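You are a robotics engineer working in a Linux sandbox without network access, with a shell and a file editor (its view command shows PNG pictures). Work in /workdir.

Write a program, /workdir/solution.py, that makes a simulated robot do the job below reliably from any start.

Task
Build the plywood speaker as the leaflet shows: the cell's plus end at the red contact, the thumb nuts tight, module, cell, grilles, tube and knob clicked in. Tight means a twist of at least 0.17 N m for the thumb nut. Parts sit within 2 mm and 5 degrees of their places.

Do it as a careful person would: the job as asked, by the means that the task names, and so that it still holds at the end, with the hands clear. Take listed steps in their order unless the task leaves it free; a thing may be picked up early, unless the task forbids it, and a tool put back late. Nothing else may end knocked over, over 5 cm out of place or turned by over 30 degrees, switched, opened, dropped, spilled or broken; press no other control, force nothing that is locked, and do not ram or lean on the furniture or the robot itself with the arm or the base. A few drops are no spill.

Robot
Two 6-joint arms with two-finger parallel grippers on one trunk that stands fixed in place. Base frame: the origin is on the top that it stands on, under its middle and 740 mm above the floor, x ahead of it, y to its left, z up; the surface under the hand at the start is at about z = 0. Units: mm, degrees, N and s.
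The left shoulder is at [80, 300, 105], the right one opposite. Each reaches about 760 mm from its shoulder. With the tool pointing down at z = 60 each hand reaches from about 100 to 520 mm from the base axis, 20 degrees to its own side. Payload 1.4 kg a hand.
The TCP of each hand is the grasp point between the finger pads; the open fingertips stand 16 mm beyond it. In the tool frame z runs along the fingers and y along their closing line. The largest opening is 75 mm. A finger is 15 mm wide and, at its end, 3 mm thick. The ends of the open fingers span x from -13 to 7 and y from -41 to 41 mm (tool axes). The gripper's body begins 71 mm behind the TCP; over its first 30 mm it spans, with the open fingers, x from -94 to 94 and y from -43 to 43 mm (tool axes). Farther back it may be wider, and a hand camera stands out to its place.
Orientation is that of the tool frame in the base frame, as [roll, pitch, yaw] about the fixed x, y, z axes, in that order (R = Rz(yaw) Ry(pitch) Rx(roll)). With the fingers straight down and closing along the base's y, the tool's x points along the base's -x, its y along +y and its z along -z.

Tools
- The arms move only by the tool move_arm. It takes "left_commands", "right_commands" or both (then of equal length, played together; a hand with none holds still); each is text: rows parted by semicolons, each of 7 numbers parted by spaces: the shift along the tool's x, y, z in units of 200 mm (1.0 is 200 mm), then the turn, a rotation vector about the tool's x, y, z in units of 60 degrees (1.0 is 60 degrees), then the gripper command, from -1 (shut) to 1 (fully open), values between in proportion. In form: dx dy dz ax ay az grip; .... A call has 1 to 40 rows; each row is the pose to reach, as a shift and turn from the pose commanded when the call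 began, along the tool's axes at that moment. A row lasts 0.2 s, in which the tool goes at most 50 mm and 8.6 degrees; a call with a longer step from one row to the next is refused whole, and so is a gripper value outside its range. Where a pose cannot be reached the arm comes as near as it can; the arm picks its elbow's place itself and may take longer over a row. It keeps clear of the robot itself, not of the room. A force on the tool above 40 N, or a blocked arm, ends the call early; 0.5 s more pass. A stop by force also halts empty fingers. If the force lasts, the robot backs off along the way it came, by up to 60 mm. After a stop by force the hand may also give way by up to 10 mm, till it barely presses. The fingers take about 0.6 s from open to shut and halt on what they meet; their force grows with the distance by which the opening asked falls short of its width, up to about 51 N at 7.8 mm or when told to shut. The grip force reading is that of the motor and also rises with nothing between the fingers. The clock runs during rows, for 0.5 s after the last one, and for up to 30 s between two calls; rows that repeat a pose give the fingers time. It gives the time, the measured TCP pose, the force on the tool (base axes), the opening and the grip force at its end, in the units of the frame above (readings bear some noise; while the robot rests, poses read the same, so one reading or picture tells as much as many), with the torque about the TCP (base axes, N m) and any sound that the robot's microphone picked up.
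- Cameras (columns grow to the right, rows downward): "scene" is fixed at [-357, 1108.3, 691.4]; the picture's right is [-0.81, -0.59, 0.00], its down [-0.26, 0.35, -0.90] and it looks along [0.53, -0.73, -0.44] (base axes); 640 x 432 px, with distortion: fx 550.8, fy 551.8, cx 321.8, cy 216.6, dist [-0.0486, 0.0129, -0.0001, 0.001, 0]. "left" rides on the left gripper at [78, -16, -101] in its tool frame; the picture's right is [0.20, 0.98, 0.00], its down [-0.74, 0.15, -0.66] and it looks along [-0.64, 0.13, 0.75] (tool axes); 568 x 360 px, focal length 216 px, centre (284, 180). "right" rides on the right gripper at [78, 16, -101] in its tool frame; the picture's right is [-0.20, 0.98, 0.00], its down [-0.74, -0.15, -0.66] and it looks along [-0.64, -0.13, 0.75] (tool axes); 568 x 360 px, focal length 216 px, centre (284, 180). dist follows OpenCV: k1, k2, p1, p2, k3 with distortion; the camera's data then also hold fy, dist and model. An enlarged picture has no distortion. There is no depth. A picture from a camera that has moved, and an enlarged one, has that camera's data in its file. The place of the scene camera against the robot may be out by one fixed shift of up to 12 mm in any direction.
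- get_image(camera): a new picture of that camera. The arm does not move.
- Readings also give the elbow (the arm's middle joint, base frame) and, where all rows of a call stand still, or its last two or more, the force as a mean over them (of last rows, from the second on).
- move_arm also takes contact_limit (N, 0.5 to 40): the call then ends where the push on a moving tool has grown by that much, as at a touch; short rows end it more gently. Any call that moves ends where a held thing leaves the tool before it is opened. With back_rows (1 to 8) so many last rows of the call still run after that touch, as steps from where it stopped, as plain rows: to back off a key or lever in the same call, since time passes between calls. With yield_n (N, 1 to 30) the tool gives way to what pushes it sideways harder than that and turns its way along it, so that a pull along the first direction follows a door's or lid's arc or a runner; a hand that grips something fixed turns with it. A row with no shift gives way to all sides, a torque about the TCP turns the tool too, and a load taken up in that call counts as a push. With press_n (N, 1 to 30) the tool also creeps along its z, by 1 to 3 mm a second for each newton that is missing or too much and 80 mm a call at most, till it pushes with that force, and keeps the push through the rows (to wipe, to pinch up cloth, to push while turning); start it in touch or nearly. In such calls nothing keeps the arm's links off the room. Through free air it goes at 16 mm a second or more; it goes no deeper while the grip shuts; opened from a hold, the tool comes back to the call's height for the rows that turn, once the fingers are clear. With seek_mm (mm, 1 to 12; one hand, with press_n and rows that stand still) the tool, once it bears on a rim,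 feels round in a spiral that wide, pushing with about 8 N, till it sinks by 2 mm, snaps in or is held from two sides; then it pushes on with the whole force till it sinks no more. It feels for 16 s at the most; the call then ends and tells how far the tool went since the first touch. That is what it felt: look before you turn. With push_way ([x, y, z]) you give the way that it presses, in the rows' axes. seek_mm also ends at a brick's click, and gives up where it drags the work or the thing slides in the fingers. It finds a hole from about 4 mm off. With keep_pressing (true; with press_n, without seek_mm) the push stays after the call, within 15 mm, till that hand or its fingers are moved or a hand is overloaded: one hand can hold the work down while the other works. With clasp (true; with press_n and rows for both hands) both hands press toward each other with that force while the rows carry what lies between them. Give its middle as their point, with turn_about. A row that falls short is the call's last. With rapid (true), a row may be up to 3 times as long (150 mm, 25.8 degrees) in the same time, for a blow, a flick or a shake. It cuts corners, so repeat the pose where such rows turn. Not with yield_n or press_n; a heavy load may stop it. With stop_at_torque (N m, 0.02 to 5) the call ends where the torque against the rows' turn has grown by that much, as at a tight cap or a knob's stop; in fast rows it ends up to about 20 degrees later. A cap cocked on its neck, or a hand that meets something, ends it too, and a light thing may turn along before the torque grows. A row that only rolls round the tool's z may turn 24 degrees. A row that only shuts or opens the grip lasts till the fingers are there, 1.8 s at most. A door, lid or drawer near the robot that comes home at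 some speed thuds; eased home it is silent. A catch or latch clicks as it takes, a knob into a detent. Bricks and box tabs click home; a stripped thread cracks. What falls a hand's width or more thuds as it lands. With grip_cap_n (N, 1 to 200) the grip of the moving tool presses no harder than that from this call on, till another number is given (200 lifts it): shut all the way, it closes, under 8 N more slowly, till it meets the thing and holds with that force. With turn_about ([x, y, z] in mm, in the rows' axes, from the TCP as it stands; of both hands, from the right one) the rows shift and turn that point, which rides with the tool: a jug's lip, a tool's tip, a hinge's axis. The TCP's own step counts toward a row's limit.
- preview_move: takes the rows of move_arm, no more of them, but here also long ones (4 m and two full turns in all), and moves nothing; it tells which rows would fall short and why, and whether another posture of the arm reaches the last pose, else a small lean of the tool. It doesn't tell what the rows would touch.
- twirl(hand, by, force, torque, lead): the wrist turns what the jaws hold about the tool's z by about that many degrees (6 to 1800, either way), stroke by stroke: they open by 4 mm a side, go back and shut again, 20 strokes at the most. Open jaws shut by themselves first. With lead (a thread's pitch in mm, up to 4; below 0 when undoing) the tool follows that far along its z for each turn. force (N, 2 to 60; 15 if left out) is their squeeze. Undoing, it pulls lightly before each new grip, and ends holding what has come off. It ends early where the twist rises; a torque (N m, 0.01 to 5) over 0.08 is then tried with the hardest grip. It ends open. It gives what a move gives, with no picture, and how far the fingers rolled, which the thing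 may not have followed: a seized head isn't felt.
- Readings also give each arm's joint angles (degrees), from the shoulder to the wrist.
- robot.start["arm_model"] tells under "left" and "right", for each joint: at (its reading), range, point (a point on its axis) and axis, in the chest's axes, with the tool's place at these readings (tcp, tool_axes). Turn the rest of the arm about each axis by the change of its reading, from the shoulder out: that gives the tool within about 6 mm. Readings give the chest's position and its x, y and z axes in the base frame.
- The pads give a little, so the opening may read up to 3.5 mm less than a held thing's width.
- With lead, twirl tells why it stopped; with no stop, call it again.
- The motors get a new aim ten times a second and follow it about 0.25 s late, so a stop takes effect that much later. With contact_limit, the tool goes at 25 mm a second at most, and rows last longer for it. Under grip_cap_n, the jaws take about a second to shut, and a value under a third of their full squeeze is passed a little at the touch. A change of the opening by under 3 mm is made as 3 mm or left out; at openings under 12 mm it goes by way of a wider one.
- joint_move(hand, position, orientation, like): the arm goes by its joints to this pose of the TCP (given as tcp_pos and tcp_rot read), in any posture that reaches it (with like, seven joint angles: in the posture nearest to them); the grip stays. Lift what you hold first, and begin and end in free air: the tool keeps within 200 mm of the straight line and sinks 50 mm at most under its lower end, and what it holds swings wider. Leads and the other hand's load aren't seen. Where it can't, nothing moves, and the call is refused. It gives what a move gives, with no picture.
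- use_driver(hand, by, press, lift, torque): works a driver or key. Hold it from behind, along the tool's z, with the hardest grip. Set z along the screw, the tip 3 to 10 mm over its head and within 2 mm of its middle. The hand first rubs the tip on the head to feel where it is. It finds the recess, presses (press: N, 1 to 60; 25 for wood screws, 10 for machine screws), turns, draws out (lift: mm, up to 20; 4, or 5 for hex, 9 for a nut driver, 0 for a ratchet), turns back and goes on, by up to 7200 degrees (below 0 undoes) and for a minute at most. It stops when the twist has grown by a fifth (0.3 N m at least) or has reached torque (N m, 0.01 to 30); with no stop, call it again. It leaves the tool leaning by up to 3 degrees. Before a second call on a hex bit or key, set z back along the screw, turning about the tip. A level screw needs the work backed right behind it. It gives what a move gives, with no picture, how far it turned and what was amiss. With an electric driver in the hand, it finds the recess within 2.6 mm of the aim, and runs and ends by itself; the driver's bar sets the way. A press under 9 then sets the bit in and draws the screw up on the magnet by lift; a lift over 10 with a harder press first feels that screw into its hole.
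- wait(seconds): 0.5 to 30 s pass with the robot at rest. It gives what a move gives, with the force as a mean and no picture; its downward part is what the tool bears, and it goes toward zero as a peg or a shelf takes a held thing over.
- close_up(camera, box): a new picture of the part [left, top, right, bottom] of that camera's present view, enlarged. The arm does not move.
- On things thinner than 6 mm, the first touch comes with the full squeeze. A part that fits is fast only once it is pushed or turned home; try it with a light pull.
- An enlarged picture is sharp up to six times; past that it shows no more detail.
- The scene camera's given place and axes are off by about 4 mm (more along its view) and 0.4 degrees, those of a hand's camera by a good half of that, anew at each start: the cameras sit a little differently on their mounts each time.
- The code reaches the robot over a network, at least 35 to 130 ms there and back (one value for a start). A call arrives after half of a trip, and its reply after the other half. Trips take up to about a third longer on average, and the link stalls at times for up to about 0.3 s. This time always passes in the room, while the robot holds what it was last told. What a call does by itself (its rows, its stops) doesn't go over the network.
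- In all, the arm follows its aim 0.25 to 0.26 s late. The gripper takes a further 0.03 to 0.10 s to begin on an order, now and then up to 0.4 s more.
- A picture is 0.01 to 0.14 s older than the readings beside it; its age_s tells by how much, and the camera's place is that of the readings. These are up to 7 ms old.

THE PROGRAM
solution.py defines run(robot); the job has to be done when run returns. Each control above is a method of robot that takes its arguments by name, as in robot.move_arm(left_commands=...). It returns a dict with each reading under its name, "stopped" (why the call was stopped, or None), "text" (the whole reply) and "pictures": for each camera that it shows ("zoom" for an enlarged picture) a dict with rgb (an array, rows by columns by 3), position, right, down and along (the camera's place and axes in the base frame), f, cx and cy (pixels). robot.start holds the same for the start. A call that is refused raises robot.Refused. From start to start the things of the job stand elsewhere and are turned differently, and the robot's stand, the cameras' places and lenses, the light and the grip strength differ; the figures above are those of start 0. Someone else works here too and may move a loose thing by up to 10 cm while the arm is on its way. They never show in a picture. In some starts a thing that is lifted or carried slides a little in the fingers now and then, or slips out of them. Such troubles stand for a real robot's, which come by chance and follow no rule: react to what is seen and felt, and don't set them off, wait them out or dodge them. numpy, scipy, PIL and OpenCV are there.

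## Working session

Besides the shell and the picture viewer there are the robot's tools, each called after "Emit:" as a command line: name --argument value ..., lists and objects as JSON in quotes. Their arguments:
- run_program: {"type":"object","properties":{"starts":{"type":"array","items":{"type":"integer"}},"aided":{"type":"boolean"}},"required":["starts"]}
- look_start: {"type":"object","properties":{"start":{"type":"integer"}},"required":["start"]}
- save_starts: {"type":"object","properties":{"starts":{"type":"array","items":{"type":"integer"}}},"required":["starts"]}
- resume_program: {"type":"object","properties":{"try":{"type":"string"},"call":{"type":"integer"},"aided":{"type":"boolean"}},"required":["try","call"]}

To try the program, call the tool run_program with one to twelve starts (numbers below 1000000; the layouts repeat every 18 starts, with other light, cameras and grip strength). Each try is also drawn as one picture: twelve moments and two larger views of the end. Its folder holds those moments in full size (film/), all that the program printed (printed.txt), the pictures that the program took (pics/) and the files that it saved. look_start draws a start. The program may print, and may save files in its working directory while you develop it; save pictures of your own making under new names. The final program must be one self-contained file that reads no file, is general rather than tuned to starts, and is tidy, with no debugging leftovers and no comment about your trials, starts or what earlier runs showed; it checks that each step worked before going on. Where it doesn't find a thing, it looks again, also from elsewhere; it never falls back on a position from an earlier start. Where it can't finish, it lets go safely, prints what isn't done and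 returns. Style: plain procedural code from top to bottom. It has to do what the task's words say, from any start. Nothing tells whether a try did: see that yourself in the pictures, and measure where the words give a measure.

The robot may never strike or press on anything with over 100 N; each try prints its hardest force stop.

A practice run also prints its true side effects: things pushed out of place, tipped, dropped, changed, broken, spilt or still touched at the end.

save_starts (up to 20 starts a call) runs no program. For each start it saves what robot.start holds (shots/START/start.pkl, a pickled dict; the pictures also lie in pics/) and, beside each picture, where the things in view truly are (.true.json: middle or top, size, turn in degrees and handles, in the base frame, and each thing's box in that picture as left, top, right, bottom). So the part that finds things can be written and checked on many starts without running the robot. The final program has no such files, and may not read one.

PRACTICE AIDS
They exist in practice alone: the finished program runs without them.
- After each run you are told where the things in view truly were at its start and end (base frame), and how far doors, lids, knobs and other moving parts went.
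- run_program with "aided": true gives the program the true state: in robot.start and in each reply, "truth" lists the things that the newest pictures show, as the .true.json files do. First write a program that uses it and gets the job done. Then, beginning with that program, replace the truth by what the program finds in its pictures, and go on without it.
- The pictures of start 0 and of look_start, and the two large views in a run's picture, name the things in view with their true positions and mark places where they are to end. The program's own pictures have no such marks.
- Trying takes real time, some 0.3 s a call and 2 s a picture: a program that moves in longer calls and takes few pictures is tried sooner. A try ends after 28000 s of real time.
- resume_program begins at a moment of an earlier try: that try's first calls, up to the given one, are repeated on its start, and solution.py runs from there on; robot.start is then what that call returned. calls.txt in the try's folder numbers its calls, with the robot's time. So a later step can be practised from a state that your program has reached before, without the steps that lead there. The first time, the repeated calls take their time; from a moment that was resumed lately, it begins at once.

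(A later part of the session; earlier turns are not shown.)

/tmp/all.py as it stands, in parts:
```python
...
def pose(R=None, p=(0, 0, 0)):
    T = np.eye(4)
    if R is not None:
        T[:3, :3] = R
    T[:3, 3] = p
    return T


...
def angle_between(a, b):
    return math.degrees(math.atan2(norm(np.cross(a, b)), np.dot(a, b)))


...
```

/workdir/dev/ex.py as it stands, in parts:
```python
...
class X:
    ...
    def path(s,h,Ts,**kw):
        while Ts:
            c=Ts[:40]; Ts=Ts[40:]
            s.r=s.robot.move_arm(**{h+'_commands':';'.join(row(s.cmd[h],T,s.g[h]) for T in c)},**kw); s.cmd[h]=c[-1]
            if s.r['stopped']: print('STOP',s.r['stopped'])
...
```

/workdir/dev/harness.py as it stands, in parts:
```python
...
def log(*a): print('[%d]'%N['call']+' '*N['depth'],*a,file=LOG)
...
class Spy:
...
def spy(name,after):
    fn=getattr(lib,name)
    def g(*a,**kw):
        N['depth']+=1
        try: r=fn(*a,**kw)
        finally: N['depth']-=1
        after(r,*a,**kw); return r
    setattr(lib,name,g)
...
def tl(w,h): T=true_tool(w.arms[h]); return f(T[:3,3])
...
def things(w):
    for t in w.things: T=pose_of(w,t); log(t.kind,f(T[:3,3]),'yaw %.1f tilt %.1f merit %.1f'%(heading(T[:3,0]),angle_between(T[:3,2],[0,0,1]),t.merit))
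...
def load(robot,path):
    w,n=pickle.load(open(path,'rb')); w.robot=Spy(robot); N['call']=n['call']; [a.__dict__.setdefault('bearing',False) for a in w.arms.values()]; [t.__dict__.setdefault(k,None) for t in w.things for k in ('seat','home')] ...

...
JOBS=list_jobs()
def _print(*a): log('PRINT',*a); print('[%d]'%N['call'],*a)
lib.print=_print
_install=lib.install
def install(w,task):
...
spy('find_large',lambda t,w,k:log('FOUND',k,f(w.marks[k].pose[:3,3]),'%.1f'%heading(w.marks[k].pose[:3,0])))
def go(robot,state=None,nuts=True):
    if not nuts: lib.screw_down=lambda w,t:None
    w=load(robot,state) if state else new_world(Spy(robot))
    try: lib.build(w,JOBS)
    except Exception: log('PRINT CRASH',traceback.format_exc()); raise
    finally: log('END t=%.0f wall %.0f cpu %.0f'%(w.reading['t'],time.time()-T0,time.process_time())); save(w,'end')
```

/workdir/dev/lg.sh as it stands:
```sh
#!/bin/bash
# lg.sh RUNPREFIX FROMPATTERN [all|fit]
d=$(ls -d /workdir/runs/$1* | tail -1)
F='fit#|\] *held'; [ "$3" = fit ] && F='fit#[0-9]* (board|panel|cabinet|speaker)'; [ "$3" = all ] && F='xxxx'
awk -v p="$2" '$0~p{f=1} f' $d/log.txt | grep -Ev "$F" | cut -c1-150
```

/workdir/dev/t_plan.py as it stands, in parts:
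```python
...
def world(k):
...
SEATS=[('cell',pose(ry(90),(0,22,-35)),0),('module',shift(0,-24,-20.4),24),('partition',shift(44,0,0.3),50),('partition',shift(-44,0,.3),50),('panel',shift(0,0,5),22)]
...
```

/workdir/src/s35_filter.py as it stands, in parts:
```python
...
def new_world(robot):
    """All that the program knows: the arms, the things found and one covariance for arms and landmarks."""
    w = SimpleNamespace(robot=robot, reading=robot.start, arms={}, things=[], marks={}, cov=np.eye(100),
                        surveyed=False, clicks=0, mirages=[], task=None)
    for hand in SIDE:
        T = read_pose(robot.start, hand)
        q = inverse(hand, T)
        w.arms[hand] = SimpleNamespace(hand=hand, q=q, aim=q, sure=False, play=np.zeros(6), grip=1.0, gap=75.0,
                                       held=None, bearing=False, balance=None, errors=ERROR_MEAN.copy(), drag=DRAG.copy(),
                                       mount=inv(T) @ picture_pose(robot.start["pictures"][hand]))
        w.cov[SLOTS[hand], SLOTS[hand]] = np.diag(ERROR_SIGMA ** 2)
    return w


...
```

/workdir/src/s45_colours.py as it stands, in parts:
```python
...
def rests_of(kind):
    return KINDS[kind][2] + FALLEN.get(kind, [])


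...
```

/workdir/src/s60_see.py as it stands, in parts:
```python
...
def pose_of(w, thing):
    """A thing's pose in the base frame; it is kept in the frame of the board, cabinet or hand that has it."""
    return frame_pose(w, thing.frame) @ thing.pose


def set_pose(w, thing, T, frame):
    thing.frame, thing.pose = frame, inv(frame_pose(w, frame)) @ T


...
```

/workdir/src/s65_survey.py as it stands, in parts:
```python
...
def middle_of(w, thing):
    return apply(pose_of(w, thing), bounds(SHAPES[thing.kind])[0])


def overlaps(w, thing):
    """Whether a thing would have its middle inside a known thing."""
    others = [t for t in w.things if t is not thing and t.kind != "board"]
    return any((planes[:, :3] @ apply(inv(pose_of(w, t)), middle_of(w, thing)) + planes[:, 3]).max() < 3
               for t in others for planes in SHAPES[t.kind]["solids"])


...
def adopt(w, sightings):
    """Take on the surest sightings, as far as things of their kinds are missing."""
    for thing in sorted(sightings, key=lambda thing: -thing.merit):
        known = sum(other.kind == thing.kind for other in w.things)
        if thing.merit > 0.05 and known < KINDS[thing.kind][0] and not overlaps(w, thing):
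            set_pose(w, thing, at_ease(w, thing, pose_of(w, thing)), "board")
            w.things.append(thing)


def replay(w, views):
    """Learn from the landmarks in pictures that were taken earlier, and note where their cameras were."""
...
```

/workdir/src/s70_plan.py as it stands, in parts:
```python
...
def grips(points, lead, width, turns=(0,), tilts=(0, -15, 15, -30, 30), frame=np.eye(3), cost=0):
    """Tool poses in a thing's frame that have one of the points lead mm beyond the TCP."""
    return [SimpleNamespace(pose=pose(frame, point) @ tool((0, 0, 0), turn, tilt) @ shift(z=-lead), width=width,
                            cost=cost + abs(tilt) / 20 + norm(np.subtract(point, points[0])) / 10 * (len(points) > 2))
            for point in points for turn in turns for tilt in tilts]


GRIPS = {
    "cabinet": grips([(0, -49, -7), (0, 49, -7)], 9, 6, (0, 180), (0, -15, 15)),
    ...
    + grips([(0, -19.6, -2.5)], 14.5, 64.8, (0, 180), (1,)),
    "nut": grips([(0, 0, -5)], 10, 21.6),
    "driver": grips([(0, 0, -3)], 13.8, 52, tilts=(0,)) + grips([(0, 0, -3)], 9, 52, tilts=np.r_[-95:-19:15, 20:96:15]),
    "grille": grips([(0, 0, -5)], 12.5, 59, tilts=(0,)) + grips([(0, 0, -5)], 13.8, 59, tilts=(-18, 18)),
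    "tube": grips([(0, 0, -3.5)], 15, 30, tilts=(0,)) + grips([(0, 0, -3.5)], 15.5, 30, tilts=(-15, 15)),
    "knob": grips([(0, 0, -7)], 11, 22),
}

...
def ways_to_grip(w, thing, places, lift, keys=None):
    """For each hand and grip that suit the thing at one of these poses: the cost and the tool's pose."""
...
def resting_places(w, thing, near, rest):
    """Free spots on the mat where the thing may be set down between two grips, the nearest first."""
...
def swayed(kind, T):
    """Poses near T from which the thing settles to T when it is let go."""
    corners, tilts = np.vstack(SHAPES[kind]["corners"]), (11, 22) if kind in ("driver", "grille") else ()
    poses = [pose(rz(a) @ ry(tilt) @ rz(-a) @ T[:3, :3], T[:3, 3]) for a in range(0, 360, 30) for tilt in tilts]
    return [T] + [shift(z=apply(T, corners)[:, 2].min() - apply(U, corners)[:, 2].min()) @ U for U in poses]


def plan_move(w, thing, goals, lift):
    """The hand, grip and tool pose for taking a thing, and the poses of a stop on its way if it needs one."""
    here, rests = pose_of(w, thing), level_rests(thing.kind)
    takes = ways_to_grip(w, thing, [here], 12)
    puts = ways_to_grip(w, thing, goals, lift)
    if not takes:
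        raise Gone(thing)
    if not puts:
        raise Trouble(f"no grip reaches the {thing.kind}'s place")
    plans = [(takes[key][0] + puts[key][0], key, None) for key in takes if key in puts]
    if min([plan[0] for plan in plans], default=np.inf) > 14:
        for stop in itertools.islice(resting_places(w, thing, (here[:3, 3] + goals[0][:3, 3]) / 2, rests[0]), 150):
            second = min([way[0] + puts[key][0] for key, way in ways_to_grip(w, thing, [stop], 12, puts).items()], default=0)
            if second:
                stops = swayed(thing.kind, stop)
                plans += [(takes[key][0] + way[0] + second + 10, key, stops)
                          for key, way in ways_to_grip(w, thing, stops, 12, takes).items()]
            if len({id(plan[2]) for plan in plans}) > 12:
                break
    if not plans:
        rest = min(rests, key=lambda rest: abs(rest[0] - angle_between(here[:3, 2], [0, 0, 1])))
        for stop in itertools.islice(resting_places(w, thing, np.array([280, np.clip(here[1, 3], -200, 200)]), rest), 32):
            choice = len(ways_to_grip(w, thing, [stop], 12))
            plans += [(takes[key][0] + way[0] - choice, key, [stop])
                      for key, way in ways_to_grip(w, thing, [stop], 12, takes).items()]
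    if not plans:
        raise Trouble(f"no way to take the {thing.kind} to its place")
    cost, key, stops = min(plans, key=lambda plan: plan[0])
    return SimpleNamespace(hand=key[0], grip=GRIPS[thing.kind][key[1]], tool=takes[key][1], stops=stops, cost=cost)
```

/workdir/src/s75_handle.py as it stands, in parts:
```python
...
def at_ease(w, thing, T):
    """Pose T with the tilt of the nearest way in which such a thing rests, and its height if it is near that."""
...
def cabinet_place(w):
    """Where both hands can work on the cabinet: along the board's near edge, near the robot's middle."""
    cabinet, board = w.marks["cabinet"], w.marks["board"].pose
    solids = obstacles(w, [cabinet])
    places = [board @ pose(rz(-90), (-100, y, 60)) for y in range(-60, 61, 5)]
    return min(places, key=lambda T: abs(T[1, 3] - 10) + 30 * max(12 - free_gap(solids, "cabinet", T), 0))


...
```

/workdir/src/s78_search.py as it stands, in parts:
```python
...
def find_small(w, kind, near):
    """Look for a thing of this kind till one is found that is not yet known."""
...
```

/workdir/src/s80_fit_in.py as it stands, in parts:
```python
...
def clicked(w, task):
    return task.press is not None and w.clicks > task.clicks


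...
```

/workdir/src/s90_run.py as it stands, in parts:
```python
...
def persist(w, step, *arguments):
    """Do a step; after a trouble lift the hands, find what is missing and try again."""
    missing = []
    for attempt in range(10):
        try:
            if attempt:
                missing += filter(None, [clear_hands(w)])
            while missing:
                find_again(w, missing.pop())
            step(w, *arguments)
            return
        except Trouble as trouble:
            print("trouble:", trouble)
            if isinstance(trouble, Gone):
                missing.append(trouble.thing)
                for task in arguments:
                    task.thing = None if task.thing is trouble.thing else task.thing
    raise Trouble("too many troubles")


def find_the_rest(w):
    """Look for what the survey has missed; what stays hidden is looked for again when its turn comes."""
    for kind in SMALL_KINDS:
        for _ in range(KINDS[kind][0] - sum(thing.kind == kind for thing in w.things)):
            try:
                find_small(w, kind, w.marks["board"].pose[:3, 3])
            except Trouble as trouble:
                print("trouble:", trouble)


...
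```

```bash
cd /workdir; cat > /tmp/e6.py <<'EOF'
import sys; sys.path.insert(0,'dev'); from ed import *
sub('src/s35_filter.py','mirages=[], task=None)','mirages=[], hunches=[], task=None)')
sub('src/s65_survey.py','''        if thing.merit > 0.05 and known < KINDS[thing.kind][0] and not overlaps(w, thing):
            set_pose(w, thing, at_ease(w, thing, pose_of(w, thing)), "board")
            w.things.append(thing)
''','''        if thing.merit > 0.05 and known < KINDS[thing.kind][0] and not overlaps(w, thing):
            set_pose(w, thing, at_ease(w, thing, pose_of(w, thing)), "board")
            w.things.append(thing)
        else:
            w.hunches.append(thing)
''')
sub('src/s65_survey.py','''    """Take on the surest sightings, as far as things of their kinds are missing."""''','''    """Take on the surest sightings, as far as things of their kinds are missing; the others stay as hunches."""''')
sub('src/s90_run.py','''            try:
                find_small(w, kind, w.marks["board"].pose[:3, 3])
''','''            hunches = [thing for thing in w.hunches if thing.kind == kind and not overlaps(w, thing)]
            try:
                find_small(w, kind, middle_of(w, (hunches + [w.marks["board"]])[0]))
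''')
sub('src/s70_plan.py','''    "nut": grips([(0, 0, -5)], 10, 21.6),''','''    "nut": grips([(0, 0, -5)], 10, 21.6) + grips([(0, 0, -5)], 12, 21.6, tilts=STEEP),''')
sub('src/s70_plan.py','''    "tube": grips([(0, 0, -3.5)], 15, 30, tilts=(0,)) + grips([(0, 0, -3.5)], 15.5, 30, tilts=(-15, 15)),
    "knob": grips([(0, 0, -7)], 11, 22),''','''    "tube": grips([(0, 0, -3.5)], 15, 30, tilts=(0,)) + grips([(0, 0, -3.5)], 15.5, 30, tilts=(-15, 15))
    + grips([(0, 0, -3.5)], 12, 30, tilts=STEEP),
    "knob": grips([(0, 0, -7)], 11, 22) + grips([(0, 0, -7)], 12, 22, tilts=STEEP),''')
sub('src/s70_plan.py','''GRIPS = {''','''STEEP = (-66, -56, -46, 46, 56, 66)
SWAY = {"driver": (11, 22), "grille": (11, 22), "knob": (11, 22), "nut": (8, 16), "tube": (7, 14)}
GRIPS = {''')
sub('src/s70_plan.py','''np.vstack(SHAPES[kind]["corners"]), (11, 22) if kind in ("driver", "grille") else ()''','''np.vstack(SHAPES[kind]["corners"]), SWAY.get(kind, ())''')
sub('src/s70_plan.py','''    if not plans:
        rest = min(rests, key=lambda rest: abs(rest[0] - angle_between(here[:3, 2], [0, 0, 1])))
        for stop in itertools.islice(resting_places(w, thing, np.array([280, np.clip(here[1, 3], -200, 200)]), rest), 32):
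            choice = len(ways_to_grip(w, thing, [stop], 12))
            plans += [(takes[key][0] + way[0] - choice, key, [stop])
                      for key, way in ways_to_grip(w, thing, [stop], 12, takes).items()]
''','''    slope = angle_between(here[:3, 2], [0, 0, 1])
    for rest in sorted(rest for rest in rests if rest[0] < slope + 15) if not plans else ():
        for stop in itertools.islice(resting_places(w, thing, np.array([280, np.clip(here[1, 3], -200, 200)]), rest), 32):
            ways = ways_to_grip(w, thing, swayed(thing.kind, stop), 12, takes)
            choice = len(ways_to_grip(w, thing, [stop], 12)) if ways else 0
            plans += [(takes[key][0] + way[0] - choice, key, swayed(thing.kind, stop)) for key, way in ways.items()]
        if plans:
            break
''')
sub('src/s90_run.py','''        except Trouble as trouble:
            print("trouble:", trouble)
            if isinstance(trouble, Gone):''','''        except Exception as trouble:
            print("trouble:", trouble)
            if isinstance(trouble, Gone):''')
sub('src/s90_run.py','''            return
        except Trouble as trouble:
            print("trouble:", trouble)
    print("Not done''','''            return
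        except Exception as trouble:
            print("trouble:", trouble)
    print("Not done''')
sub('dev/harness.py','''def _print(*a): log('PRINT',*a); print('[%d]'%N['call'],*a)''','''def _print(*a):
    log('PRINT',*a); print('[%d]'%N['call'],str(' '.join(map(str,a)))[:90])
    if isinstance(a[-1],Exception) and not isinstance(a[-1],Trouble): log('PRINT CRASH',traceback.format_exc())''')
sub('dev/harness.py','''    if not nuts: lib.screw_down=lambda w,t:None
''','''    if not nuts: lib.screw_down=lambda w,t:None
    if START in nopush:
        _ph=lib.push_home; lib.push_home=lambda w,h,t,*a:_ph(w,h,t,*a) if w.arms[h].held is None or a or not t.press else None
''')
sub('dev/harness.py','def go(robot,state=None,nuts=True):','''START=int(os.getcwd().split('start')[-1].split('_')[0]) if 'start' in os.getcwd() else -1
spy('held_fast',lambda r,w,h:log('held_fast',r,tl(w,h)))
spy('press_on',lambda r,w,t:log('PRESSED',t.kind,'clicked',clicked(w,t)))
def go(robot,state=None,nuts=True,nopush=()):''')
sub('dev/harness.py',"w.robot=Spy(robot); N['call']=n['call'];","w.robot=Spy(robot); w.__dict__.setdefault('hunches',[]); N['call']=n['call'];")
EOF
python3 /tmp/e6.py; cd dev; export OMP_NUM_THREADS=1; cat > t_fall.py <<'EOF'
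from t_plan import *
w=world(4); cab=w.marks['cabinet']; B=w.marks['board'].pose; cab.pose=cabinet_place(w); cab.kind='speaker'; w.things.remove(w.marks['panel'])
for kind,S,lift in SEATS[5:6]+SEATS[9:10]+SEATS[13:]:
    th=[t for t in w.things if t.kind==kind][0]; s=kind
    for rest in rests_of(kind)[1:]:
        for yaw,xy in ((0,(-20,-120)),(70,(60,-100)),(200,(30,90))):
            th.pose=pose(rz(yaw)@ry(rest[0]),(*xy,rest[1])); t0=time.time()
            try: p=plan_move(w,th,[cab.pose@S],lift); s+=' %d:%s%.0f>%s'%(rest[0],p.hand[0],p.cost,'-' if p.stops is None else '%.0f'%angle_between(p.stops[0][:3,2],[0,0,1]))
            except Trouble as e: s+=' %d:X%s'%(rest[0],type(e).__name__[0])
            s+='(%.0fs)'%(time.time()-t0)
    print(s,flush=True)
EOF
timeout 550 python3 t_fall.py
```

```text
nut 90:r35>0(5s) 90:l17>-(4s) 90:XG(0s) 180:XG(0s) 180:XG(0s) 180:XG(0s)
driver 69:r24>0(1s) 69:l22>0(1s) 69:r23>0(1s) 180:XG(0s) 180:XG(0s) 180:XG(0s)
tube 81:r31>0(1s) 81:l28>0(1s) 81:XG(0s) 180:XG(0s) 180:XG(0s) 180:XG(0s)
knob 90:r30>0(1s) 90:l26>0(3s) 90:XG(0s) 180:XG(0s) 180:XG(0s) 180:XG(0s)
```

```bash
cd /workdir; cat > /tmp/e7.py <<'EOF'
import sys; sys.path.insert(0,'dev'); from ed import *
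sub('src/s70_plan.py','STEEP = (-66, -56, -46, 46, 56, 66)','STEEP = [side * tilt for tilt in (46, 56, 66, 90, 120, 135, 150, 178) for side in (-1, 1)]')
sub('src/s70_plan.py','tilts=np.r_[-95:-19:15, 20:96:15]),','tilts=np.r_[-95:-19:15, 20:96:15])\n    + grips([(0, 0, -28)], 11, 32, tilts=STEEP[6:]),')
sub('src/s70_plan.py','''            choice = len(ways_to_grip(w, thing, [stop], 12)) if ways else 0
            plans += [(takes[key][0] + way[0] - choice, key, swayed(thing.kind, stop)) for key, way in ways.items()]
''','''            onward = ways_to_grip(w, thing, [stop], 12) if ways else {}
            rest_of_way = min([way[0] + 20 * GRIPS[thing.kind][key[1]].cost for key, way in onward.items()], default=999)
            plans += [(takes[key][0] + way[0] + rest_of_way, key, swayed(thing.kind, stop)) for key, way in ways.items()]
''')
sub('dev/t_fall.py','''            try: p=plan_move(w,th,[cab.pose@S],lift); s+=' %d:%s%.0f>%s'%(rest[0],p.hand[0],p.cost,'-' if p.stops is None else '%.0f'%angle_between(p.stops[0][:3,2],[0,0,1]))
''','''            try:
                s+=' %d:'%rest[0]
                for _ in range(5):
                    p=plan_move(w,th,[cab.pose@S],lift); s+='%s%.0f>%s'%(p.hand[0],p.cost,'-' if p.stops is None else '%.0f'%angle_between(p.stops[0][:3,2],[0,0,1]))
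                    if p.stops is None: break
                    set_pose(w,th,p.stops[0],'board')
''')
EOF
python3 /tmp/e7.py; cd dev; export OMP_NUM_THREADS=1; timeout 570 python3 t_fall.py
```

```text
nut 90:r35>0l6>-(6s) 90:l17>-(4s) 90:l71>90r18>-(13s) 180:r181>180l91>90r65>90r17>-(42s) 180:l94>90r65>90r17>-(30s) 180:r90>90l34>0l6>-(16s)
driver 69:r24>0r2>-(1s) 69:l22>0r2>-(2s) 69:r23>0r2>-(1s) 180:l54>69r21>0r2>-(6s) 180:l56>69r21>0r2>-(6s) 180:r66>69l24>0r2>-(6s)
tube 81:r31>0r3>-(1s) 81:l27>0l3>-(1s) 81:l63>81l27>0l3>-(8s) 180:r206>180r205>180r205>180r205>180r205>180(43s) 180:r205>180r205>180r205>180r205>180r205>180(44s) 180:l205>180l205>180l205>180l205>180l205>180(50s)
knob 90:r30>0r2>-(2s) 90:l26>0l1>-(4s) 90:l69>90l28>0l1>-(13s) 180:r80>90l27>0l1>-(12s) 180:r80>90l27>0l1>-(13s) 180:r89>90l27>0l2>-(12s)
```

```bash
cd /workdir
cat > solution.py <<'EOF'
import sys; sys.path.insert(0,'/workdir/dev')
from harness import *
def run(robot): go(robot,nuts=False,nopush=(45,47))
EOF
rm -rf runs/039* runs/036*/pics runs/040*/pics; df -h /workdir | tail -1
```

```text
/dev/vda        252G  4.7G   77G   6% /
```

Emit:
run_program --starts '[36,37,38,39,43,45,46,47,48]'

```text
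start 36: the program ran to its end; ended at 1130 s after 1107 calls; force stops 0; side effects: none; picture: runs/041_start36/film.png
truly, at the start (base frame, mm): speaker cabinet middle [260.0, 123.0, 49.0], turned -90.0 degrees; speaker front panel middle [410.0, 123.0, 24.0], turned -90.0 degrees; partition middle [340.0, 323.0, 34.0], turned -90.0 degrees; loudspeaker driver middle [448.0, 323.0, 28.0], turned -90.0 degrees; partition middle [340.0, 383.0, 34.0], turned -90.0 degrees; loudspeaker driver middle [466.0, 523.0, 21.0], turned 174.0 degrees; amplifier module middle [230.0, 328.0, 39.0], turned -90.0 degrees; rechargeable cell middle [230.0, 418.0, 22.0], turned -90.0 degrees; thumb nut middle [241.0, -44.0, 19.0], turned -23.0 degrees; thumb nut middle [305.0, -82.0, 19.0], turned -63.0 degrees; thumb nut middle [242.0, -172.0, 19.0], turned -127.0 degrees; thumb nut middle [306.0, -183.0, 19.0], turned -146.0 degrees; grille middle [464.0, -64.0, 16.0], turned -161.0 degrees; grille middle [492.0, -192.0, 16.0], turned 109.0 degrees; bass tube middle [350.0, -82.0, 26.0], turned -90.0 degrees; round knob middle [360.0, -160.0, 19.0], turned 16.0 degrees
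truly, at the end (base frame, mm): speaker cabinet middle [238.0, 126.0, 49.0], turned -90.0 degrees; speaker front panel middle [410.0, 123.0, 24.0], turned -90.0 degrees; partition middle [341.0, 323.0, 34.0], turned -90.0 degrees; loudspeaker driver middle [448.0, 323.0, 28.0], turned -90.0 degrees; partition middle [340.0, 383.0, 34.0], turned -90.0 degrees; loudspeaker driver middle [466.0, 523.0, 21.0], turned 174.0 degrees; amplifier module middle [208.0, 335.0, 36.0], turned 90.0 degrees; rechargeable cell middle [261.0, 126.0, 37.0], turned -91.0 degrees; thumb nut middle [241.0, -44.0, 19.0], turned -23.0 degrees; thumb nut middle [305.0, -82.0, 19.0], turned -63.0 degrees; thumb nut middle [242.0, -172.0, 19.0], turned -127.0 degrees; thumb nut middle [306.0, -183.0, 19.0], turned -146.0 degrees; grille middle [464.0, -64.0, 16.0], turned -161.0 degrees; grille middle [492.0, -192.0, 16.0], turned 109.0 degrees; bass tube middle [350.0, -82.0, 26.0], turned -90.0 degrees; round knob middle [360.0, -160.0, 19.0], turned 16.0 degrees
[85] trouble: stopped in row 12 (left hand): the held thing left the tool; the commanded pose i
[136] trouble: the module is not where it was
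[170] trouble: the module is not where it was
[278] trouble: a module is not to be found
[398] trouble: a module is not to be found
[516] trouble: a module is not to be found
[632] trouble: a module is not to be found
[752] trouble: a module is not to be found
[868] trouble: a module is not to be found
[984] trouble: a module is not to be found
[1104] trouble: a module is not to be found
[1104] Stopped: too many troubles. Not done: module, partition, partition, panel, nut, nut, nut,

start 37: the program ran to its end; ended at 2333 s after 1720 calls; force stops 0; side effects: none; picture: runs/041_start37/film.png
truly, at the start (base frame, mm): speaker cabinet middle [210.0, -27.0, 49.0], turned -90.0 degrees; speaker front panel middle [360.0, -27.0, 24.0], turned -90.0 degrees; partition middle [290.0, 173.0, 34.0], turned -90.0 degrees; loudspeaker driver middle [398.0, 173.0, 28.0], turned -90.0 degrees; partition middle [290.0, 233.0, 34.0], turned -90.0 degrees; loudspeaker driver middle [438.0, 286.0, 28.0], turned -133.0 degrees; amplifier module middle [180.0, 178.0, 39.0], turned -90.0 degrees; rechargeable cell middle [143.0, 279.0, 20.0], turned 110.0 degrees; thumb nut middle [178.0, -190.0, 19.0], turned 67.0 degrees; thumb nut middle [230.0, -227.0, 19.0], turned -90.0 degrees; thumb nut middle [146.0, -265.0, 19.0], turned 126.0 degrees; thumb nut middle [212.0, -279.0, 19.0], turned -180.0 degrees; grille middle [390.0, -232.0, 16.0], turned -90.0 degrees; grille middle [416.0, -345.0, 16.0], turned 65.0 degrees; bass tube middle [300.0, -232.0, 26.0], turned -90.0 degrees; round knob middle [300.0, -302.0, 19.0], turned -90.0 degrees
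truly, at the end (base frame, mm): speaker cabinet middle [189.0, 11.0, 49.0], turned -90.0 degrees; speaker front panel middle [189.0, 10.0, 74.0], turned -90.0 degrees; loudspeaker driver middle [398.0, 173.0, 28.0], turned -90.0 degrees; loudspeaker driver middle [438.0, 286.0, 28.0], turned -133.0 degrees; amplifier module middle [165.0, 11.0, 69.0], turned -90.0 degrees; thumb nut middle [149.0, 134.0, 88.0], turned 28.0 degrees; thumb nut middle [229.0, 134.0, 88.0], turned -19.0 degrees; thumb nut middle [171.0, -169.0, 19.0], turned -165.0 degrees; thumb nut middle [212.0, -279.0, 19.0], turned 180.0 degrees; grille middle [390.0, -232.0, 16.0], turned -90.0 degrees; grille middle [416.0, -345.0, 16.0], turned 65.0 degrees; bass tube middle [300.0, -232.0, 26.0], turned -90.0 degrees; round knob middle [300.0, -302.0, 19.0], turned -90.0 degrees; teal t-shirt middle [244.0, 487.0, 36.0], its own corners (two of the hem, then the upper outer ends) [[189.0, 442.0, 1.0], [226.0, 558.0, 1.0], [167.0, 487.0, 4.0], [268.0, 407.0, 1.0]], the middle of its top edge [203.0, 407.0, 22.0], 14% lying open; folded grey t-shirt middle [314.0, -591.0, 29.0], turned -89.0 degrees; folded grey t-shirt middle [331.0, -586.0, 9.0], turned -91.0 degrees
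[159] trouble: the arm cannot get there
[161] trouble: the arm cannot get there
[163] trouble: the arm cannot get there
[165] trouble: the arm cannot get there
[167] trouble: the arm cannot get there
[169] trouble: the arm cannot get there
[528] trouble: the arm cannot get there
[543] trouble: the fingers do not get to the nut
[730] trouble: the nut does not go into its place
[875] trouble: the nut does not go into its place
[1051] trouble: the nut does not go into its place
[1183] trouble: the nut does not go into its place
[1296] trouble: the nut does not go into its place
[1428] trouble: the nut does not go into its place
[1563] trouble: the nut does not go into its place
[1706] trouble: the nut does not go into its place
[1706] Stopped: too many troubles. Not done: nut, nut, driver, driver, grille, grille, knob, tube

start 38: the program ran to its end; ended at 1187 s after 977 calls; force stops 0; side effects: none; picture: runs/041_start38/film.png
truly, at the start (base frame, mm): speaker cabinet middle [210.0, 23.0, 49.0], turned -90.0 degrees; speaker front panel middle [360.0, 23.0, 24.0], turned -90.0 degrees; partition middle [290.0, 223.0, 34.0], turned -90.0 degrees; loudspeaker driver middle [398.0, 223.0, 28.0], turned -90.0 degrees; partition middle [290.0, 283.0, 34.0], turned -90.0 degrees; loudspeaker driver middle [405.0, 419.0, 20.0], turned -179.0 degrees; amplifier module middle [180.0, 228.0, 39.0], turned -90.0 degrees; rechargeable cell middle [180.0, 318.0, 22.0], turned -90.0 degrees; thumb nut middle [148.0, -193.0, 19.0], turned 126.0 degrees; thumb nut middle [226.0, -154.0, 19.0], turned -113.0 degrees; thumb nut middle [144.0, -236.0, 19.0], turned -80.0 degrees; thumb nut middle [199.0, -236.0, 19.0], turned 50.0 degrees; grille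 middle [390.0, -182.0, 16.0], turned -90.0 degrees; grille middle [371.0, -270.0, 16.0], turned -171.0 degrees; bass tube middle [319.0, -207.0, 26.0], turned 2.0 degrees; round knob middle [300.0, -252.0, 19.0], turned -90.0 degrees
truly, at the end (base frame, mm): speaker cabinet middle [187.0, 17.0, 49.0], turned -90.0 degrees; speaker front panel middle [187.0, 17.0, 74.0], turned -90.0 degrees; partition middle [187.0, -27.0, 48.0], turned 90.0 degrees; loudspeaker driver middle [187.0, -67.0, 65.0], turned 109.0 degrees; loudspeaker driver middle [186.0, 100.0, 65.0], turned 36.0 degrees; rechargeable cell middle [209.0, 17.0, 36.0], turned -90.0 degrees; thumb nut middle [228.0, -106.0, 88.0], turned 177.0 degrees; thumb nut middle [147.0, 139.0, 88.0], turned -56.0 degrees; thumb nut middle [148.0, -107.0, 88.0], turned -131.0 degrees; thumb nut middle [227.0, 140.0, 88.0], turned 128.0 degrees; grille middle [187.0, -67.0, 81.0], turned -21.0 degrees; grille middle [186.0, 101.0, 81.0], turned 9.0 degrees; bass tube middle [209.0, 17.0, 69.0], turned -58.0 degrees; round knob middle [163.0, 17.0, 86.0], turned -131.0 degrees; teal t-shirt middle [244.0, 537.0, 36.0], its own corners (two of the hem, then the upper outer ends) [[189.0, 492.0, 1.0], [226.0, 608.0, 1.0], [167.0, 537.0, 4.0], [268.0, 457.0, 1.0]], the middle of its top edge [203.0, 457.0, 22.0], 14% lying open; folded grey t-shirt middle [314.0, -541.0, 29.0], turned -89.0 degrees
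[189] trouble: a nut is not to be found
[286] trouble: the fingers do not get to the module
[291] trouble: the module is not where it was
[323] trouble: the fingers do not get to the module
[673] trouble: the nut is not where it was

start 39: the program ran to its end; ended at 2154 s after 1767 calls; force stops 1, the hardest at 44 N; side effects: none; picture: runs/041_start39/film.png
truly, at the start (base frame, mm): speaker cabinet middle [260.0, -30.0, 49.0], turned -90.0 degrees; speaker front panel middle [410.0, -29.0, 24.0], turned -90.0 degrees; partition middle [340.0, 170.0, 34.0], turned -90.0 degrees; loudspeaker driver middle [448.0, 171.0, 28.0], turned -90.0 degrees; partition middle [339.0, 230.0, 34.0], turned -90.0 degrees; loudspeaker driver middle [488.0, 369.0, 21.0], turned 11.0 degrees; amplifier module middle [230.0, 175.0, 39.0], turned -90.0 degrees; rechargeable cell middle [191.0, 269.0, 20.0], turned 123.0 degrees; thumb nut middle [226.0, -230.0, 19.0], turned -90.0 degrees; thumb nut middle [281.0, -230.0, 19.0], turned -90.0 degrees; thumb nut middle [213.0, -324.0, 19.0], turned 78.0 degrees; thumb nut middle [290.0, -336.0, 19.0], turned -94.0 degrees; grille middle [437.0, -212.0, 16.0], turned 81.0 degrees; grille middle [508.0, -358.0, 14.0], turned -137.0 degrees; bass tube middle [351.0, -235.0, 26.0], turned -90.0 degrees; round knob middle [352.0, -305.0, 19.0], turned -90.0 degrees
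truly, at the end (base frame, mm): speaker cabinet middle [241.0, 2.0, 49.0], turned -90.0 degrees; speaker front panel middle [241.0, 2.0, 74.0], turned -90.0 degrees; loudspeaker driver middle [240.0, -81.0, 65.0], turned 10.0 degrees; loudspeaker driver middle [242.0, 86.0, 65.0], turned 43.0 degrees; amplifier module middle [217.0, 2.0, 69.0], turned -90.0 degrees; rechargeable cell middle [263.0, 2.0, 36.0], turned -90.0 degrees; thumb nut middle [201.0, 125.0, 88.0], turned 81.0 degrees; thumb nut middle [281.0, 125.0, 88.0], turned 59.0 degrees; thumb nut middle [201.0, -121.0, 88.0], turned -135.0 degrees; thumb nut middle [281.0, -121.0, 88.0], turned -46.0 degrees; grille middle [241.0, -82.0, 81.0], turned 139.0 degrees; grille middle [242.0, 86.0, 81.0], turned 109.0 degrees; bass tube middle [263.0, 2.0, 69.0], turned -142.0 degrees; round knob middle [217.0, 2.0, 86.0], turned -21.0 degrees; teal t-shirt middle [294.0, 487.0, 36.0], its own corners (two of the hem, then the upper outer ends) [[239.0, 442.0, 1.0], [276.0, 558.0, 1.0], [217.0, 487.0, 4.0], [318.0, 407.0, 1.0]], the middle of its top edge [253.0, 407.0, 22.0], 14% lying open; folded grey t-shirt middle [364.0, -591.0, 29.0], turned -89.0 degrees
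[114] trouble: stopped in row 5 (left hand): the held thing left the tool; the commanded pose is
[815] trouble: the nut does not go into its place
[1101] trouble: the nut does not go into its place
[1463] trouble: the grille is not where it was
[1484] trouble: the grille is not where it was
[1505] trouble: the grille is not where it was
[1619] trouble: the grille does not sit in its place

start 43: the program ran to its end; ended at 973 s after 754 calls; force stops 0; side effects: none; picture: runs/041_start43/film.png
truly, at the start (base frame, mm): speaker cabinet middle [223.0, -5.0, 49.0], turned 100.0 degrees; speaker front panel middle [410.0, -27.0, 24.0], turned -90.0 degrees; partition middle [340.0, 173.0, 34.0], turned -90.0 degrees; loudspeaker driver middle [448.0, 173.0, 28.0], turned -90.0 degrees; partition middle [340.0, 233.0, 34.0], turned -90.0 degrees; loudspeaker driver middle [421.0, 291.0, 28.0], turned 51.0 degrees; amplifier module middle [230.0, 178.0, 39.0], turned -90.0 degrees; rechargeable cell middle [192.0, 262.0, 20.0], turned -64.0 degrees; thumb nut middle [216.0, -218.0, 19.0], turned -56.0 degrees; thumb nut middle [296.0, -213.0, 19.0], turned -60.0 degrees; thumb nut middle [212.0, -344.0, 19.0], turned 84.0 degrees; thumb nut middle [248.0, -298.0, 19.0], turned -40.0 degrees; grille middle [440.0, -232.0, 16.0], turned -90.0 degrees; grille middle [507.0, -333.0, 14.0], turned -144.0 degrees; bass tube middle [350.0, -232.0, 26.0], turned -90.0 degrees; round knob middle [350.0, -302.0, 19.0], turned -90.0 degrees
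truly, at the end (base frame, mm): speaker cabinet middle [238.0, 9.0, 49.0], turned -90.0 degrees; speaker front panel middle [238.0, 8.0, 74.0], turned -90.0 degrees; partition middle [239.0, -35.0, 48.0], turned -90.0 degrees; loudspeaker driver middle [238.0, -76.0, 65.0], turned 159.0 degrees; loudspeaker driver middle [238.0, 92.0, 65.0], turned 60.0 degrees; rechargeable cell middle [260.0, 9.0, 36.0], turned -90.0 degrees; thumb nut middle [198.0, 132.0, 88.0], turned -85.0 degrees; thumb nut middle [278.0, 132.0, 88.0], turned -141.0 degrees; thumb nut middle [279.0, -114.0, 88.0], turned 175.0 degrees; thumb nut middle [199.0, -114.0, 88.0], turned 7.0 degrees; grille middle [238.0, -76.0, 81.0], turned -43.0 degrees; grille middle [238.0, 92.0, 81.0], turned -127.0 degrees; bass tube middle [260.0, 8.0, 69.0], turned -152.0 degrees; round knob middle [214.0, 9.0, 86.0], turned 79.0 degrees; teal t-shirt middle [294.0, 487.0, 36.0], its own corners (two of the hem, then the upper outer ends) [[239.0, 442.0, 1.0], [276.0, 558.0, 1.0], [217.0, 487.0, 4.0], [318.0, 407.0, 1.0]], the middle of its top edge [253.0, 407.0, 22.0], 14% lying open; folded grey t-shirt middle [364.0, -591.0, 29.0], turned -89.0 degrees
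[580] trouble: the grille is not where it was

start 45: the program ran to its end; ended at 1329 s after 1115 calls; force stops 0; side effects: none; picture: runs/041_start45/film.png
truly, at the start (base frame, mm): speaker cabinet middle [260.0, 73.0, 49.0], turned -90.0 degrees; speaker front panel middle [410.0, 73.0, 24.0], turned -90.0 degrees; partition middle [340.0, 273.0, 34.0], turned -90.0 degrees; loudspeaker driver middle [448.0, 273.0, 28.0], turned -90.0 degrees; partition middle [340.0, 333.0, 34.0], turned -90.0 degrees; loudspeaker driver middle [465.0, 430.0, 28.0], turned 70.0 degrees; amplifier module middle [230.0, 278.0, 39.0], turned -90.0 degrees; rechargeable cell middle [243.0, 372.0, 21.0], turned -121.0 degrees; thumb nut middle [237.0, -247.0, 19.0], turned -29.0 degrees; thumb nut middle [305.0, -199.0, 19.0], turned -173.0 degrees; grille middle [440.0, -132.0, 16.0], turned -90.0 degrees; grille middle [486.0, -254.0, 16.0], turned -31.0 degrees; bass tube middle [375.0, -178.0, 26.0], turned -64.0 degrees; round knob middle [378.0, -236.0, 19.0], turned 70.0 degrees; folded grey t-shirt middle [364.0, -491.0, 29.0], turned -89.0 degrees; folded grey t-shirt middle [381.0, -486.0, 9.0], turned -91.0 degrees
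truly, at the end (base frame, mm): speaker cabinet middle [238.0, 82.0, 49.0], turned -90.0 degrees; speaker front panel middle [237.0, 82.0, 74.0], turned -90.0 degrees; partition middle [238.0, 38.0, 48.0], turned -90.0 degrees; loudspeaker driver middle [448.0, 273.0, 28.0], turned -90.0 degrees; loudspeaker driver middle [465.0, 430.0, 28.0], turned 70.0 degrees; rechargeable cell middle [260.0, 82.0, 37.0], turned -91.0 degrees; thumb nut middle [198.0, 205.0, 88.0], turned 66.0 degrees; thumb nut middle [278.0, 205.0, 88.0], turned 37.0 degrees; thumb nut middle [198.0, -41.0, 88.0], turned 19.0 degrees; thumb nut middle [307.0, -252.0, 20.0], turned 67.0 degrees; grille middle [440.0, -132.0, 16.0], turned -90.0 degrees; grille middle [486.0, -254.0, 16.0], turned -31.0 degrees; bass tube middle [375.0, -178.0, 26.0], turned -64.0 degrees; round knob middle [378.0, -236.0, 19.0], turned 70.0 degrees; folded grey t-shirt middle [364.0, -491.0, 29.0], turned -89.0 degrees; folded grey t-shirt middle [381.0, -486.0, 9.0], turned -91.0 degrees
[377] trouble: the nut is not where it was
[467] trouble: the nut is not where it was
[562] trouble: the nut is not seen in the fingers
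[578] trouble: the nut is not where it was
[598] trouble: the nut is not where it was
[744] trouble: a nut is not to be found
[780] trouble: the nut is not where it was
[879] trouble: the nut is not where it was
[985] trouble: the nut is not where it was
[1009] trouble: the nut is not where it was
[1114] trouble: the nut is not where it was
[1114] Stopped: too many troubles. Not done: nut, driver, driver, grille, grille, knob, tube

start 46: the program ran to its end; ended at 1130 s after 894 calls; force stops 1, the hardest at 43 N; side effects: none; picture: runs/041_start46/film.png
truly, at the start (base frame, mm): speaker cabinet middle [233.0, 53.0, 49.0], turned -86.0 degrees; speaker front panel middle [360.0, 23.0, 24.0], turned -90.0 degrees; partition middle [290.0, 223.0, 34.0], turned -90.0 degrees; loudspeaker driver middle [398.0, 223.0, 28.0], turned -90.0 degrees; partition middle [290.0, 283.0, 34.0], turned -90.0 degrees; loudspeaker driver middle [301.0, 342.0, 28.0], turned 108.0 degrees; amplifier module middle [180.0, 228.0, 39.0], turned -90.0 degrees; thumb nut middle [205.0, -138.0, 19.0], turned 166.0 degrees; thumb nut middle [230.0, -177.0, 19.0], turned -90.0 degrees; thumb nut middle [166.0, -282.0, 19.0], turned -139.0 degrees; thumb nut middle [255.0, -271.0, 19.0], turned -21.0 degrees; grille middle [418.0, -180.0, 16.0], turned -145.0 degrees; grille middle [431.0, -305.0, 16.0], turned -140.0 degrees; bass tube middle [300.0, -182.0, 26.0], turned -90.0 degrees; round knob middle [300.0, -252.0, 19.0], turned -90.0 degrees; folded grey t-shirt middle [314.0, -541.0, 29.0], turned -89.0 degrees
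truly, at the end (base frame, mm): speaker cabinet middle [191.0, 43.0, 49.0], turned -91.0 degrees; speaker front panel middle [190.0, 43.0, 74.0], turned -91.0 degrees; partition middle [190.0, 0.0, 48.0], turned -91.0 degrees; loudspeaker driver middle [188.0, -41.0, 65.0], turned 109.0 degrees; loudspeaker driver middle [193.0, 127.0, 65.0], turned 27.0 degrees; rechargeable cell middle [213.0, 43.0, 37.0], turned -91.0 degrees; thumb nut middle [153.0, 167.0, 88.0], turned -87.0 degrees; thumb nut middle [233.0, 165.0, 88.0], turned 157.0 degrees; thumb nut middle [148.0, -79.0, 88.0], turned -140.0 degrees; thumb nut middle [228.0, -80.0, 88.0], turned 29.0 degrees; grille middle [188.0, -41.0, 81.0], turned -57.0 degrees; grille middle [193.0, 127.0, 81.0], turned -62.0 degrees; bass tube middle [212.0, 42.0, 69.0], turned -161.0 degrees; round knob middle [167.0, 44.0, 86.0], turned -142.0 degrees; teal t-shirt middle [244.0, 537.0, 36.0], its own corners (two of the hem, then the upper outer ends) [[189.0, 492.0, 1.0], [226.0, 608.0, 1.0], [167.0, 537.0, 4.0], [268.0, 457.0, 1.0]], the middle of its top edge [203.0, 457.0, 22.0], 14% lying open; folded grey t-shirt middle [314.0, -541.0, 29.0], turned -89.0 degrees
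[189] trouble: the fingers do not get to the cell
[207] trouble: the fingers do not get to the cell
[264] trouble: the cell does not sit in its place
[282] trouble: the cabinet is not where it was

start 47: the program ran to its end; ended at 986 s after 769 calls; force stops 0; side effects: none; picture: runs/041_start47/film.png
truly, at the start (base frame, mm): speaker cabinet middle [201.0, -20.0, 49.0], turned -121.0 degrees; speaker front panel middle [410.0, -27.0, 24.0], turned -90.0 degrees; partition middle [340.0, 173.0, 34.0], turned -90.0 degrees; loudspeaker driver middle [448.0, 173.0, 28.0], turned -90.0 degrees; partition middle [340.0, 233.0, 34.0], turned -90.0 degrees; loudspeaker driver middle [421.0, 290.0, 28.0], turned 149.0 degrees; amplifier module middle [230.0, 178.0, 39.0], turned -90.0 degrees; rechargeable cell middle [248.0, 265.0, 21.0], turned -52.0 degrees; thumb nut middle [225.0, -227.0, 19.0], turned -90.0 degrees; thumb nut middle [265.0, -203.0, 19.0], turned 159.0 degrees; thumb nut middle [225.0, -282.0, 19.0], turned -90.0 degrees; thumb nut middle [289.0, -333.0, 19.0], turned -141.0 degrees; grille middle [460.0, -234.0, 16.0], turned -23.0 degrees; grille middle [491.0, -327.0, 16.0], turned -156.0 degrees; bass tube middle [350.0, -232.0, 26.0], turned -90.0 degrees; round knob middle [372.0, -314.0, 19.0], turned 51.0 degrees
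truly, at the end (base frame, mm): speaker cabinet middle [238.0, 9.0, 49.0], turned -90.0 degrees; speaker front panel middle [238.0, 9.0, 74.0], turned -90.0 degrees; loudspeaker driver middle [237.0, -75.0, 65.0], turned 111.0 degrees; loudspeaker driver middle [239.0, 94.0, 65.0], turned 79.0 degrees; rechargeable cell middle [260.0, 9.0, 36.0], turned -91.0 degrees; thumb nut middle [278.0, 132.0, 88.0], turned 71.0 degrees; thumb nut middle [198.0, 132.0, 88.0], turned -160.0 degrees; grille middle [238.0, -75.0, 81.0], turned 77.0 degrees; grille middle [238.0, 93.0, 81.0], turned -38.0 degrees; bass tube middle [260.0, 9.0, 69.0], turned -150.0 degrees; round knob middle [214.0, 9.0, 86.0], turned 11.0 degrees; teal t-shirt middle [294.0, 487.0, 36.0], its own corners (two of the hem, then the upper outer ends) [[239.0, 442.0, 1.0], [276.0, 558.0, 1.0], [217.0, 487.0, 4.0], [318.0, 407.0, 1.0]], the middle of its top edge [253.0, 407.0, 22.0], 14% lying open; folded grey t-shirt middle [364.0, -591.0, 29.0], turned -89.0 degrees; folded grey t-shirt middle [381.0, -586.0, 9.0], turned -91.0 degrees; banana plug middle [154.0, 598.0, 6.0], turned 180.0 degrees; banana plug middle [116.0, 598.0, 6.0], turned 180.0 degrees

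start 48: the program ran to its end; ended at 1064 s after 784 calls; force stops 0; side effects: none; picture: runs/041_start48/film.png
truly, at the start (base frame, mm): speaker cabinet middle [198.0, 36.0, 44.0], turned -129.0 degrees; speaker front panel middle [410.0, 23.0, 24.0], turned -90.0 degrees; partition middle [340.0, 223.0, 34.0], turned -90.0 degrees; loudspeaker driver middle [448.0, 223.0, 28.0], turned -90.0 degrees; partition middle [340.0, 283.0, 34.0], turned -90.0 degrees; loudspeaker driver middle [540.0, 371.0, 20.0], turned 71.0 degrees; amplifier module middle [230.0, 228.0, 39.0], turned -90.0 degrees; rechargeable cell middle [231.0, 357.0, 20.0], turned 0.0 degrees; thumb nut middle [198.0, -167.0, 19.0], turned -20.0 degrees; thumb nut middle [316.0, -141.0, 19.0], turned 105.0 degrees; thumb nut middle [191.0, -217.0, 19.0], turned -16.0 degrees; thumb nut middle [280.0, -232.0, 19.0], turned -90.0 degrees; grille middle [440.0, -182.0, 16.0], turned -90.0 degrees; grille middle [467.0, -270.0, 16.0], turned -3.0 degrees; bass tube middle [350.0, -182.0, 26.0], turned -90.0 degrees; round knob middle [350.0, -252.0, 19.0], turned -90.0 degrees
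truly, at the end (base frame, mm): speaker cabinet middle [241.0, 17.0, 49.0], turned -90.0 degrees; speaker front panel middle [241.0, 18.0, 74.0], turned -90.0 degrees; loudspeaker driver middle [241.0, -66.0, 65.0], turned 170.0 degrees; loudspeaker driver middle [241.0, 101.0, 65.0], turned -67.0 degrees; amplifier module middle [217.0, 17.0, 69.0], turned -90.0 degrees; rechargeable cell middle [263.0, 17.0, 36.0], turned -90.0 degrees; thumb nut middle [281.0, 140.0, 88.0], turned 140.0 degrees; thumb nut middle [201.0, 140.0, 88.0], turned -115.0 degrees; thumb nut middle [202.0, -106.0, 88.0], turned 35.0 degrees; thumb nut middle [282.0, -106.0, 88.0], turned -69.0 degrees; grille middle [241.0, -66.0, 81.0], turned -20.0 degrees; grille middle [241.0, 102.0, 81.0], turned -164.0 degrees; bass tube middle [263.0, 18.0, 69.0], turned 60.0 degrees; round knob middle [217.0, 17.0, 86.0], turned -140.0 degrees; teal t-shirt middle [294.0, 537.0, 36.0], its own corners (two of the hem, then the upper outer ends) [[239.0, 492.0, 1.0], [276.0, 608.0, 1.0], [217.0, 537.0, 4.0], [318.0, 457.0, 1.0]], the middle of its top edge [253.0, 457.0, 22.0], 14% lying open; folded grey t-shirt middle [364.0, -541.0, 29.0], turned -89.0 degrees
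```

```bash
cd /workdir
dev/lg.sh 041_start36 "SAVED survey" | awk -F'[][]' '$2<=175' | grep -v "sink\|push\|shake\|TRACE" | cut -c1-125| head -40
```

```text
[54] SAVED survey call 54 t 41.3
[54] PLAN cabinet (267 127 71) left cost 0.7 lean 0 stop None t=41
[55] travel right (254.2 -374.6 156.4) q (-20 -4 102 87 91 -7) miss (-0.1 0.2 0.1 -3.5 -0.1 0.1)
[56] travel left (217.6 124.6 116.9) q (54 -1 107 75 88 -34) miss (-0.0 0.6 -0.2 -0.2 -0.2 0.2)
[58] settle True tol 1.5 (-0.0 -1.3 0.8) (-0.3 0.1 -0.2)
[61] settle True tol 0.8 (0.1 -0.3 0.3) (-0.2 -0.1 -0.1)
[62] open_to 0 gap 5.6 force 51
[65] travel left (197.3 130.7 87.2) q (56 -4 116 68 87 -32) miss (-0.3 0.8 0.4 -0.2 -0.6 -0.1)
[69] settle True tol 2.0 (-0.2 -1.7 -0.4) (-0.5 0.3 -0.1)
[70] dip 5 (197.1 128.4 73.2) (-2.3 2.8 3.9)
[72] open_to 25 gap 24.6 force 0
[74] SAVED 00 call 74 t 96.5
[74] ===== cell t=96 wall 911
[74] PLAN cell (230 413 21) left cost 8.6 lean 0 stop None t=96
[75] travel left (230.0 413.1 62.9) q (-21 -17 134 65 89 -110) miss (0.1 0.4 0.0 -0.2 0.1 0.1)
[78] settle True tol 1.5 (0.9 -0.2 -0.0) (0.0 0.2 -0.3)
[81] settle True tol 0.8 (0.1 -0.2 -0.2) (-0.1 0.0 -0.1)
[82] open_to 0 gap 16.5 force 51
[85]     ! move_arm stopped in row 12 (left hand): the held thing left the tool; the commanded pose is now the measured one [
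[85] PRINT trouble: stopped in row 12 (left hand): the held thing left the tool; the commanded pose is now the measured one
[89]  travel left (268.2 290.1 140.4) q (3 -18 116 68 89 3) miss (-0.1 -0.3 -0.3 0.2 0.1 -0.2)
[101] FOUND cell (262.4 338.3 21.0) tilt 90 merit 0.73
[101] PLAN cell (262 338 21) left cost 8.7 lean 10 stop None t=123
[102] travel left (263.4 340.3 63.5) q (0 -2 122 71 88 -81) miss (-0.3 -0.3 0.3 -0.2 0.0 -0.3)
[105] settle True tol 1.5 (-0.2 0.3 -0.4) (-0.1 -0.2 0.1)
[113] settle False tol 0.8 (-2.6 0.2 0.7) (0.1 0.9 0.0)
[114] open_to 0 gap 16.8 force 51
[117] travel left (266.6 127.7 75.4) q (51 1 116 57 96 -39) miss (0.1 0.4 -0.2 -0.5 0.1 0.3)
[119] watch (3.46 0.58 27.80)(0.3 -0.0 0.2)
[121] settle True tol 0.5 (0.2 -0.1 0.1) (0.6 -0.2 -0.1)
[123] watch (0.12 0.57 19.21)(0.6 0.3 -0.0)
[124]  dip 5.0 (264.6 130.7 60.9) (-0.2 1.4 0.2)
[127]     ! move_arm None ['heard: snap'] 
[127] lower_in True
[130] open_to 31 gap 30.8 force 0
[133] FINAL cell (-0.05 -0.16 1.51)(0.0 -0.3 -0.6)
[133] SAVED 01 call 133 t 168.4
[133] ===== module t=168 wall 1033
[133] PLAN module (231 331 21) left cost 1.2 lean 0 stop None t=168
[134] travel left (233.5 328.3 91.4) q (5 -22 130 72 88 -84) miss (0.2 -0.4 0.3 -0.8 -0.4 0.2)
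```

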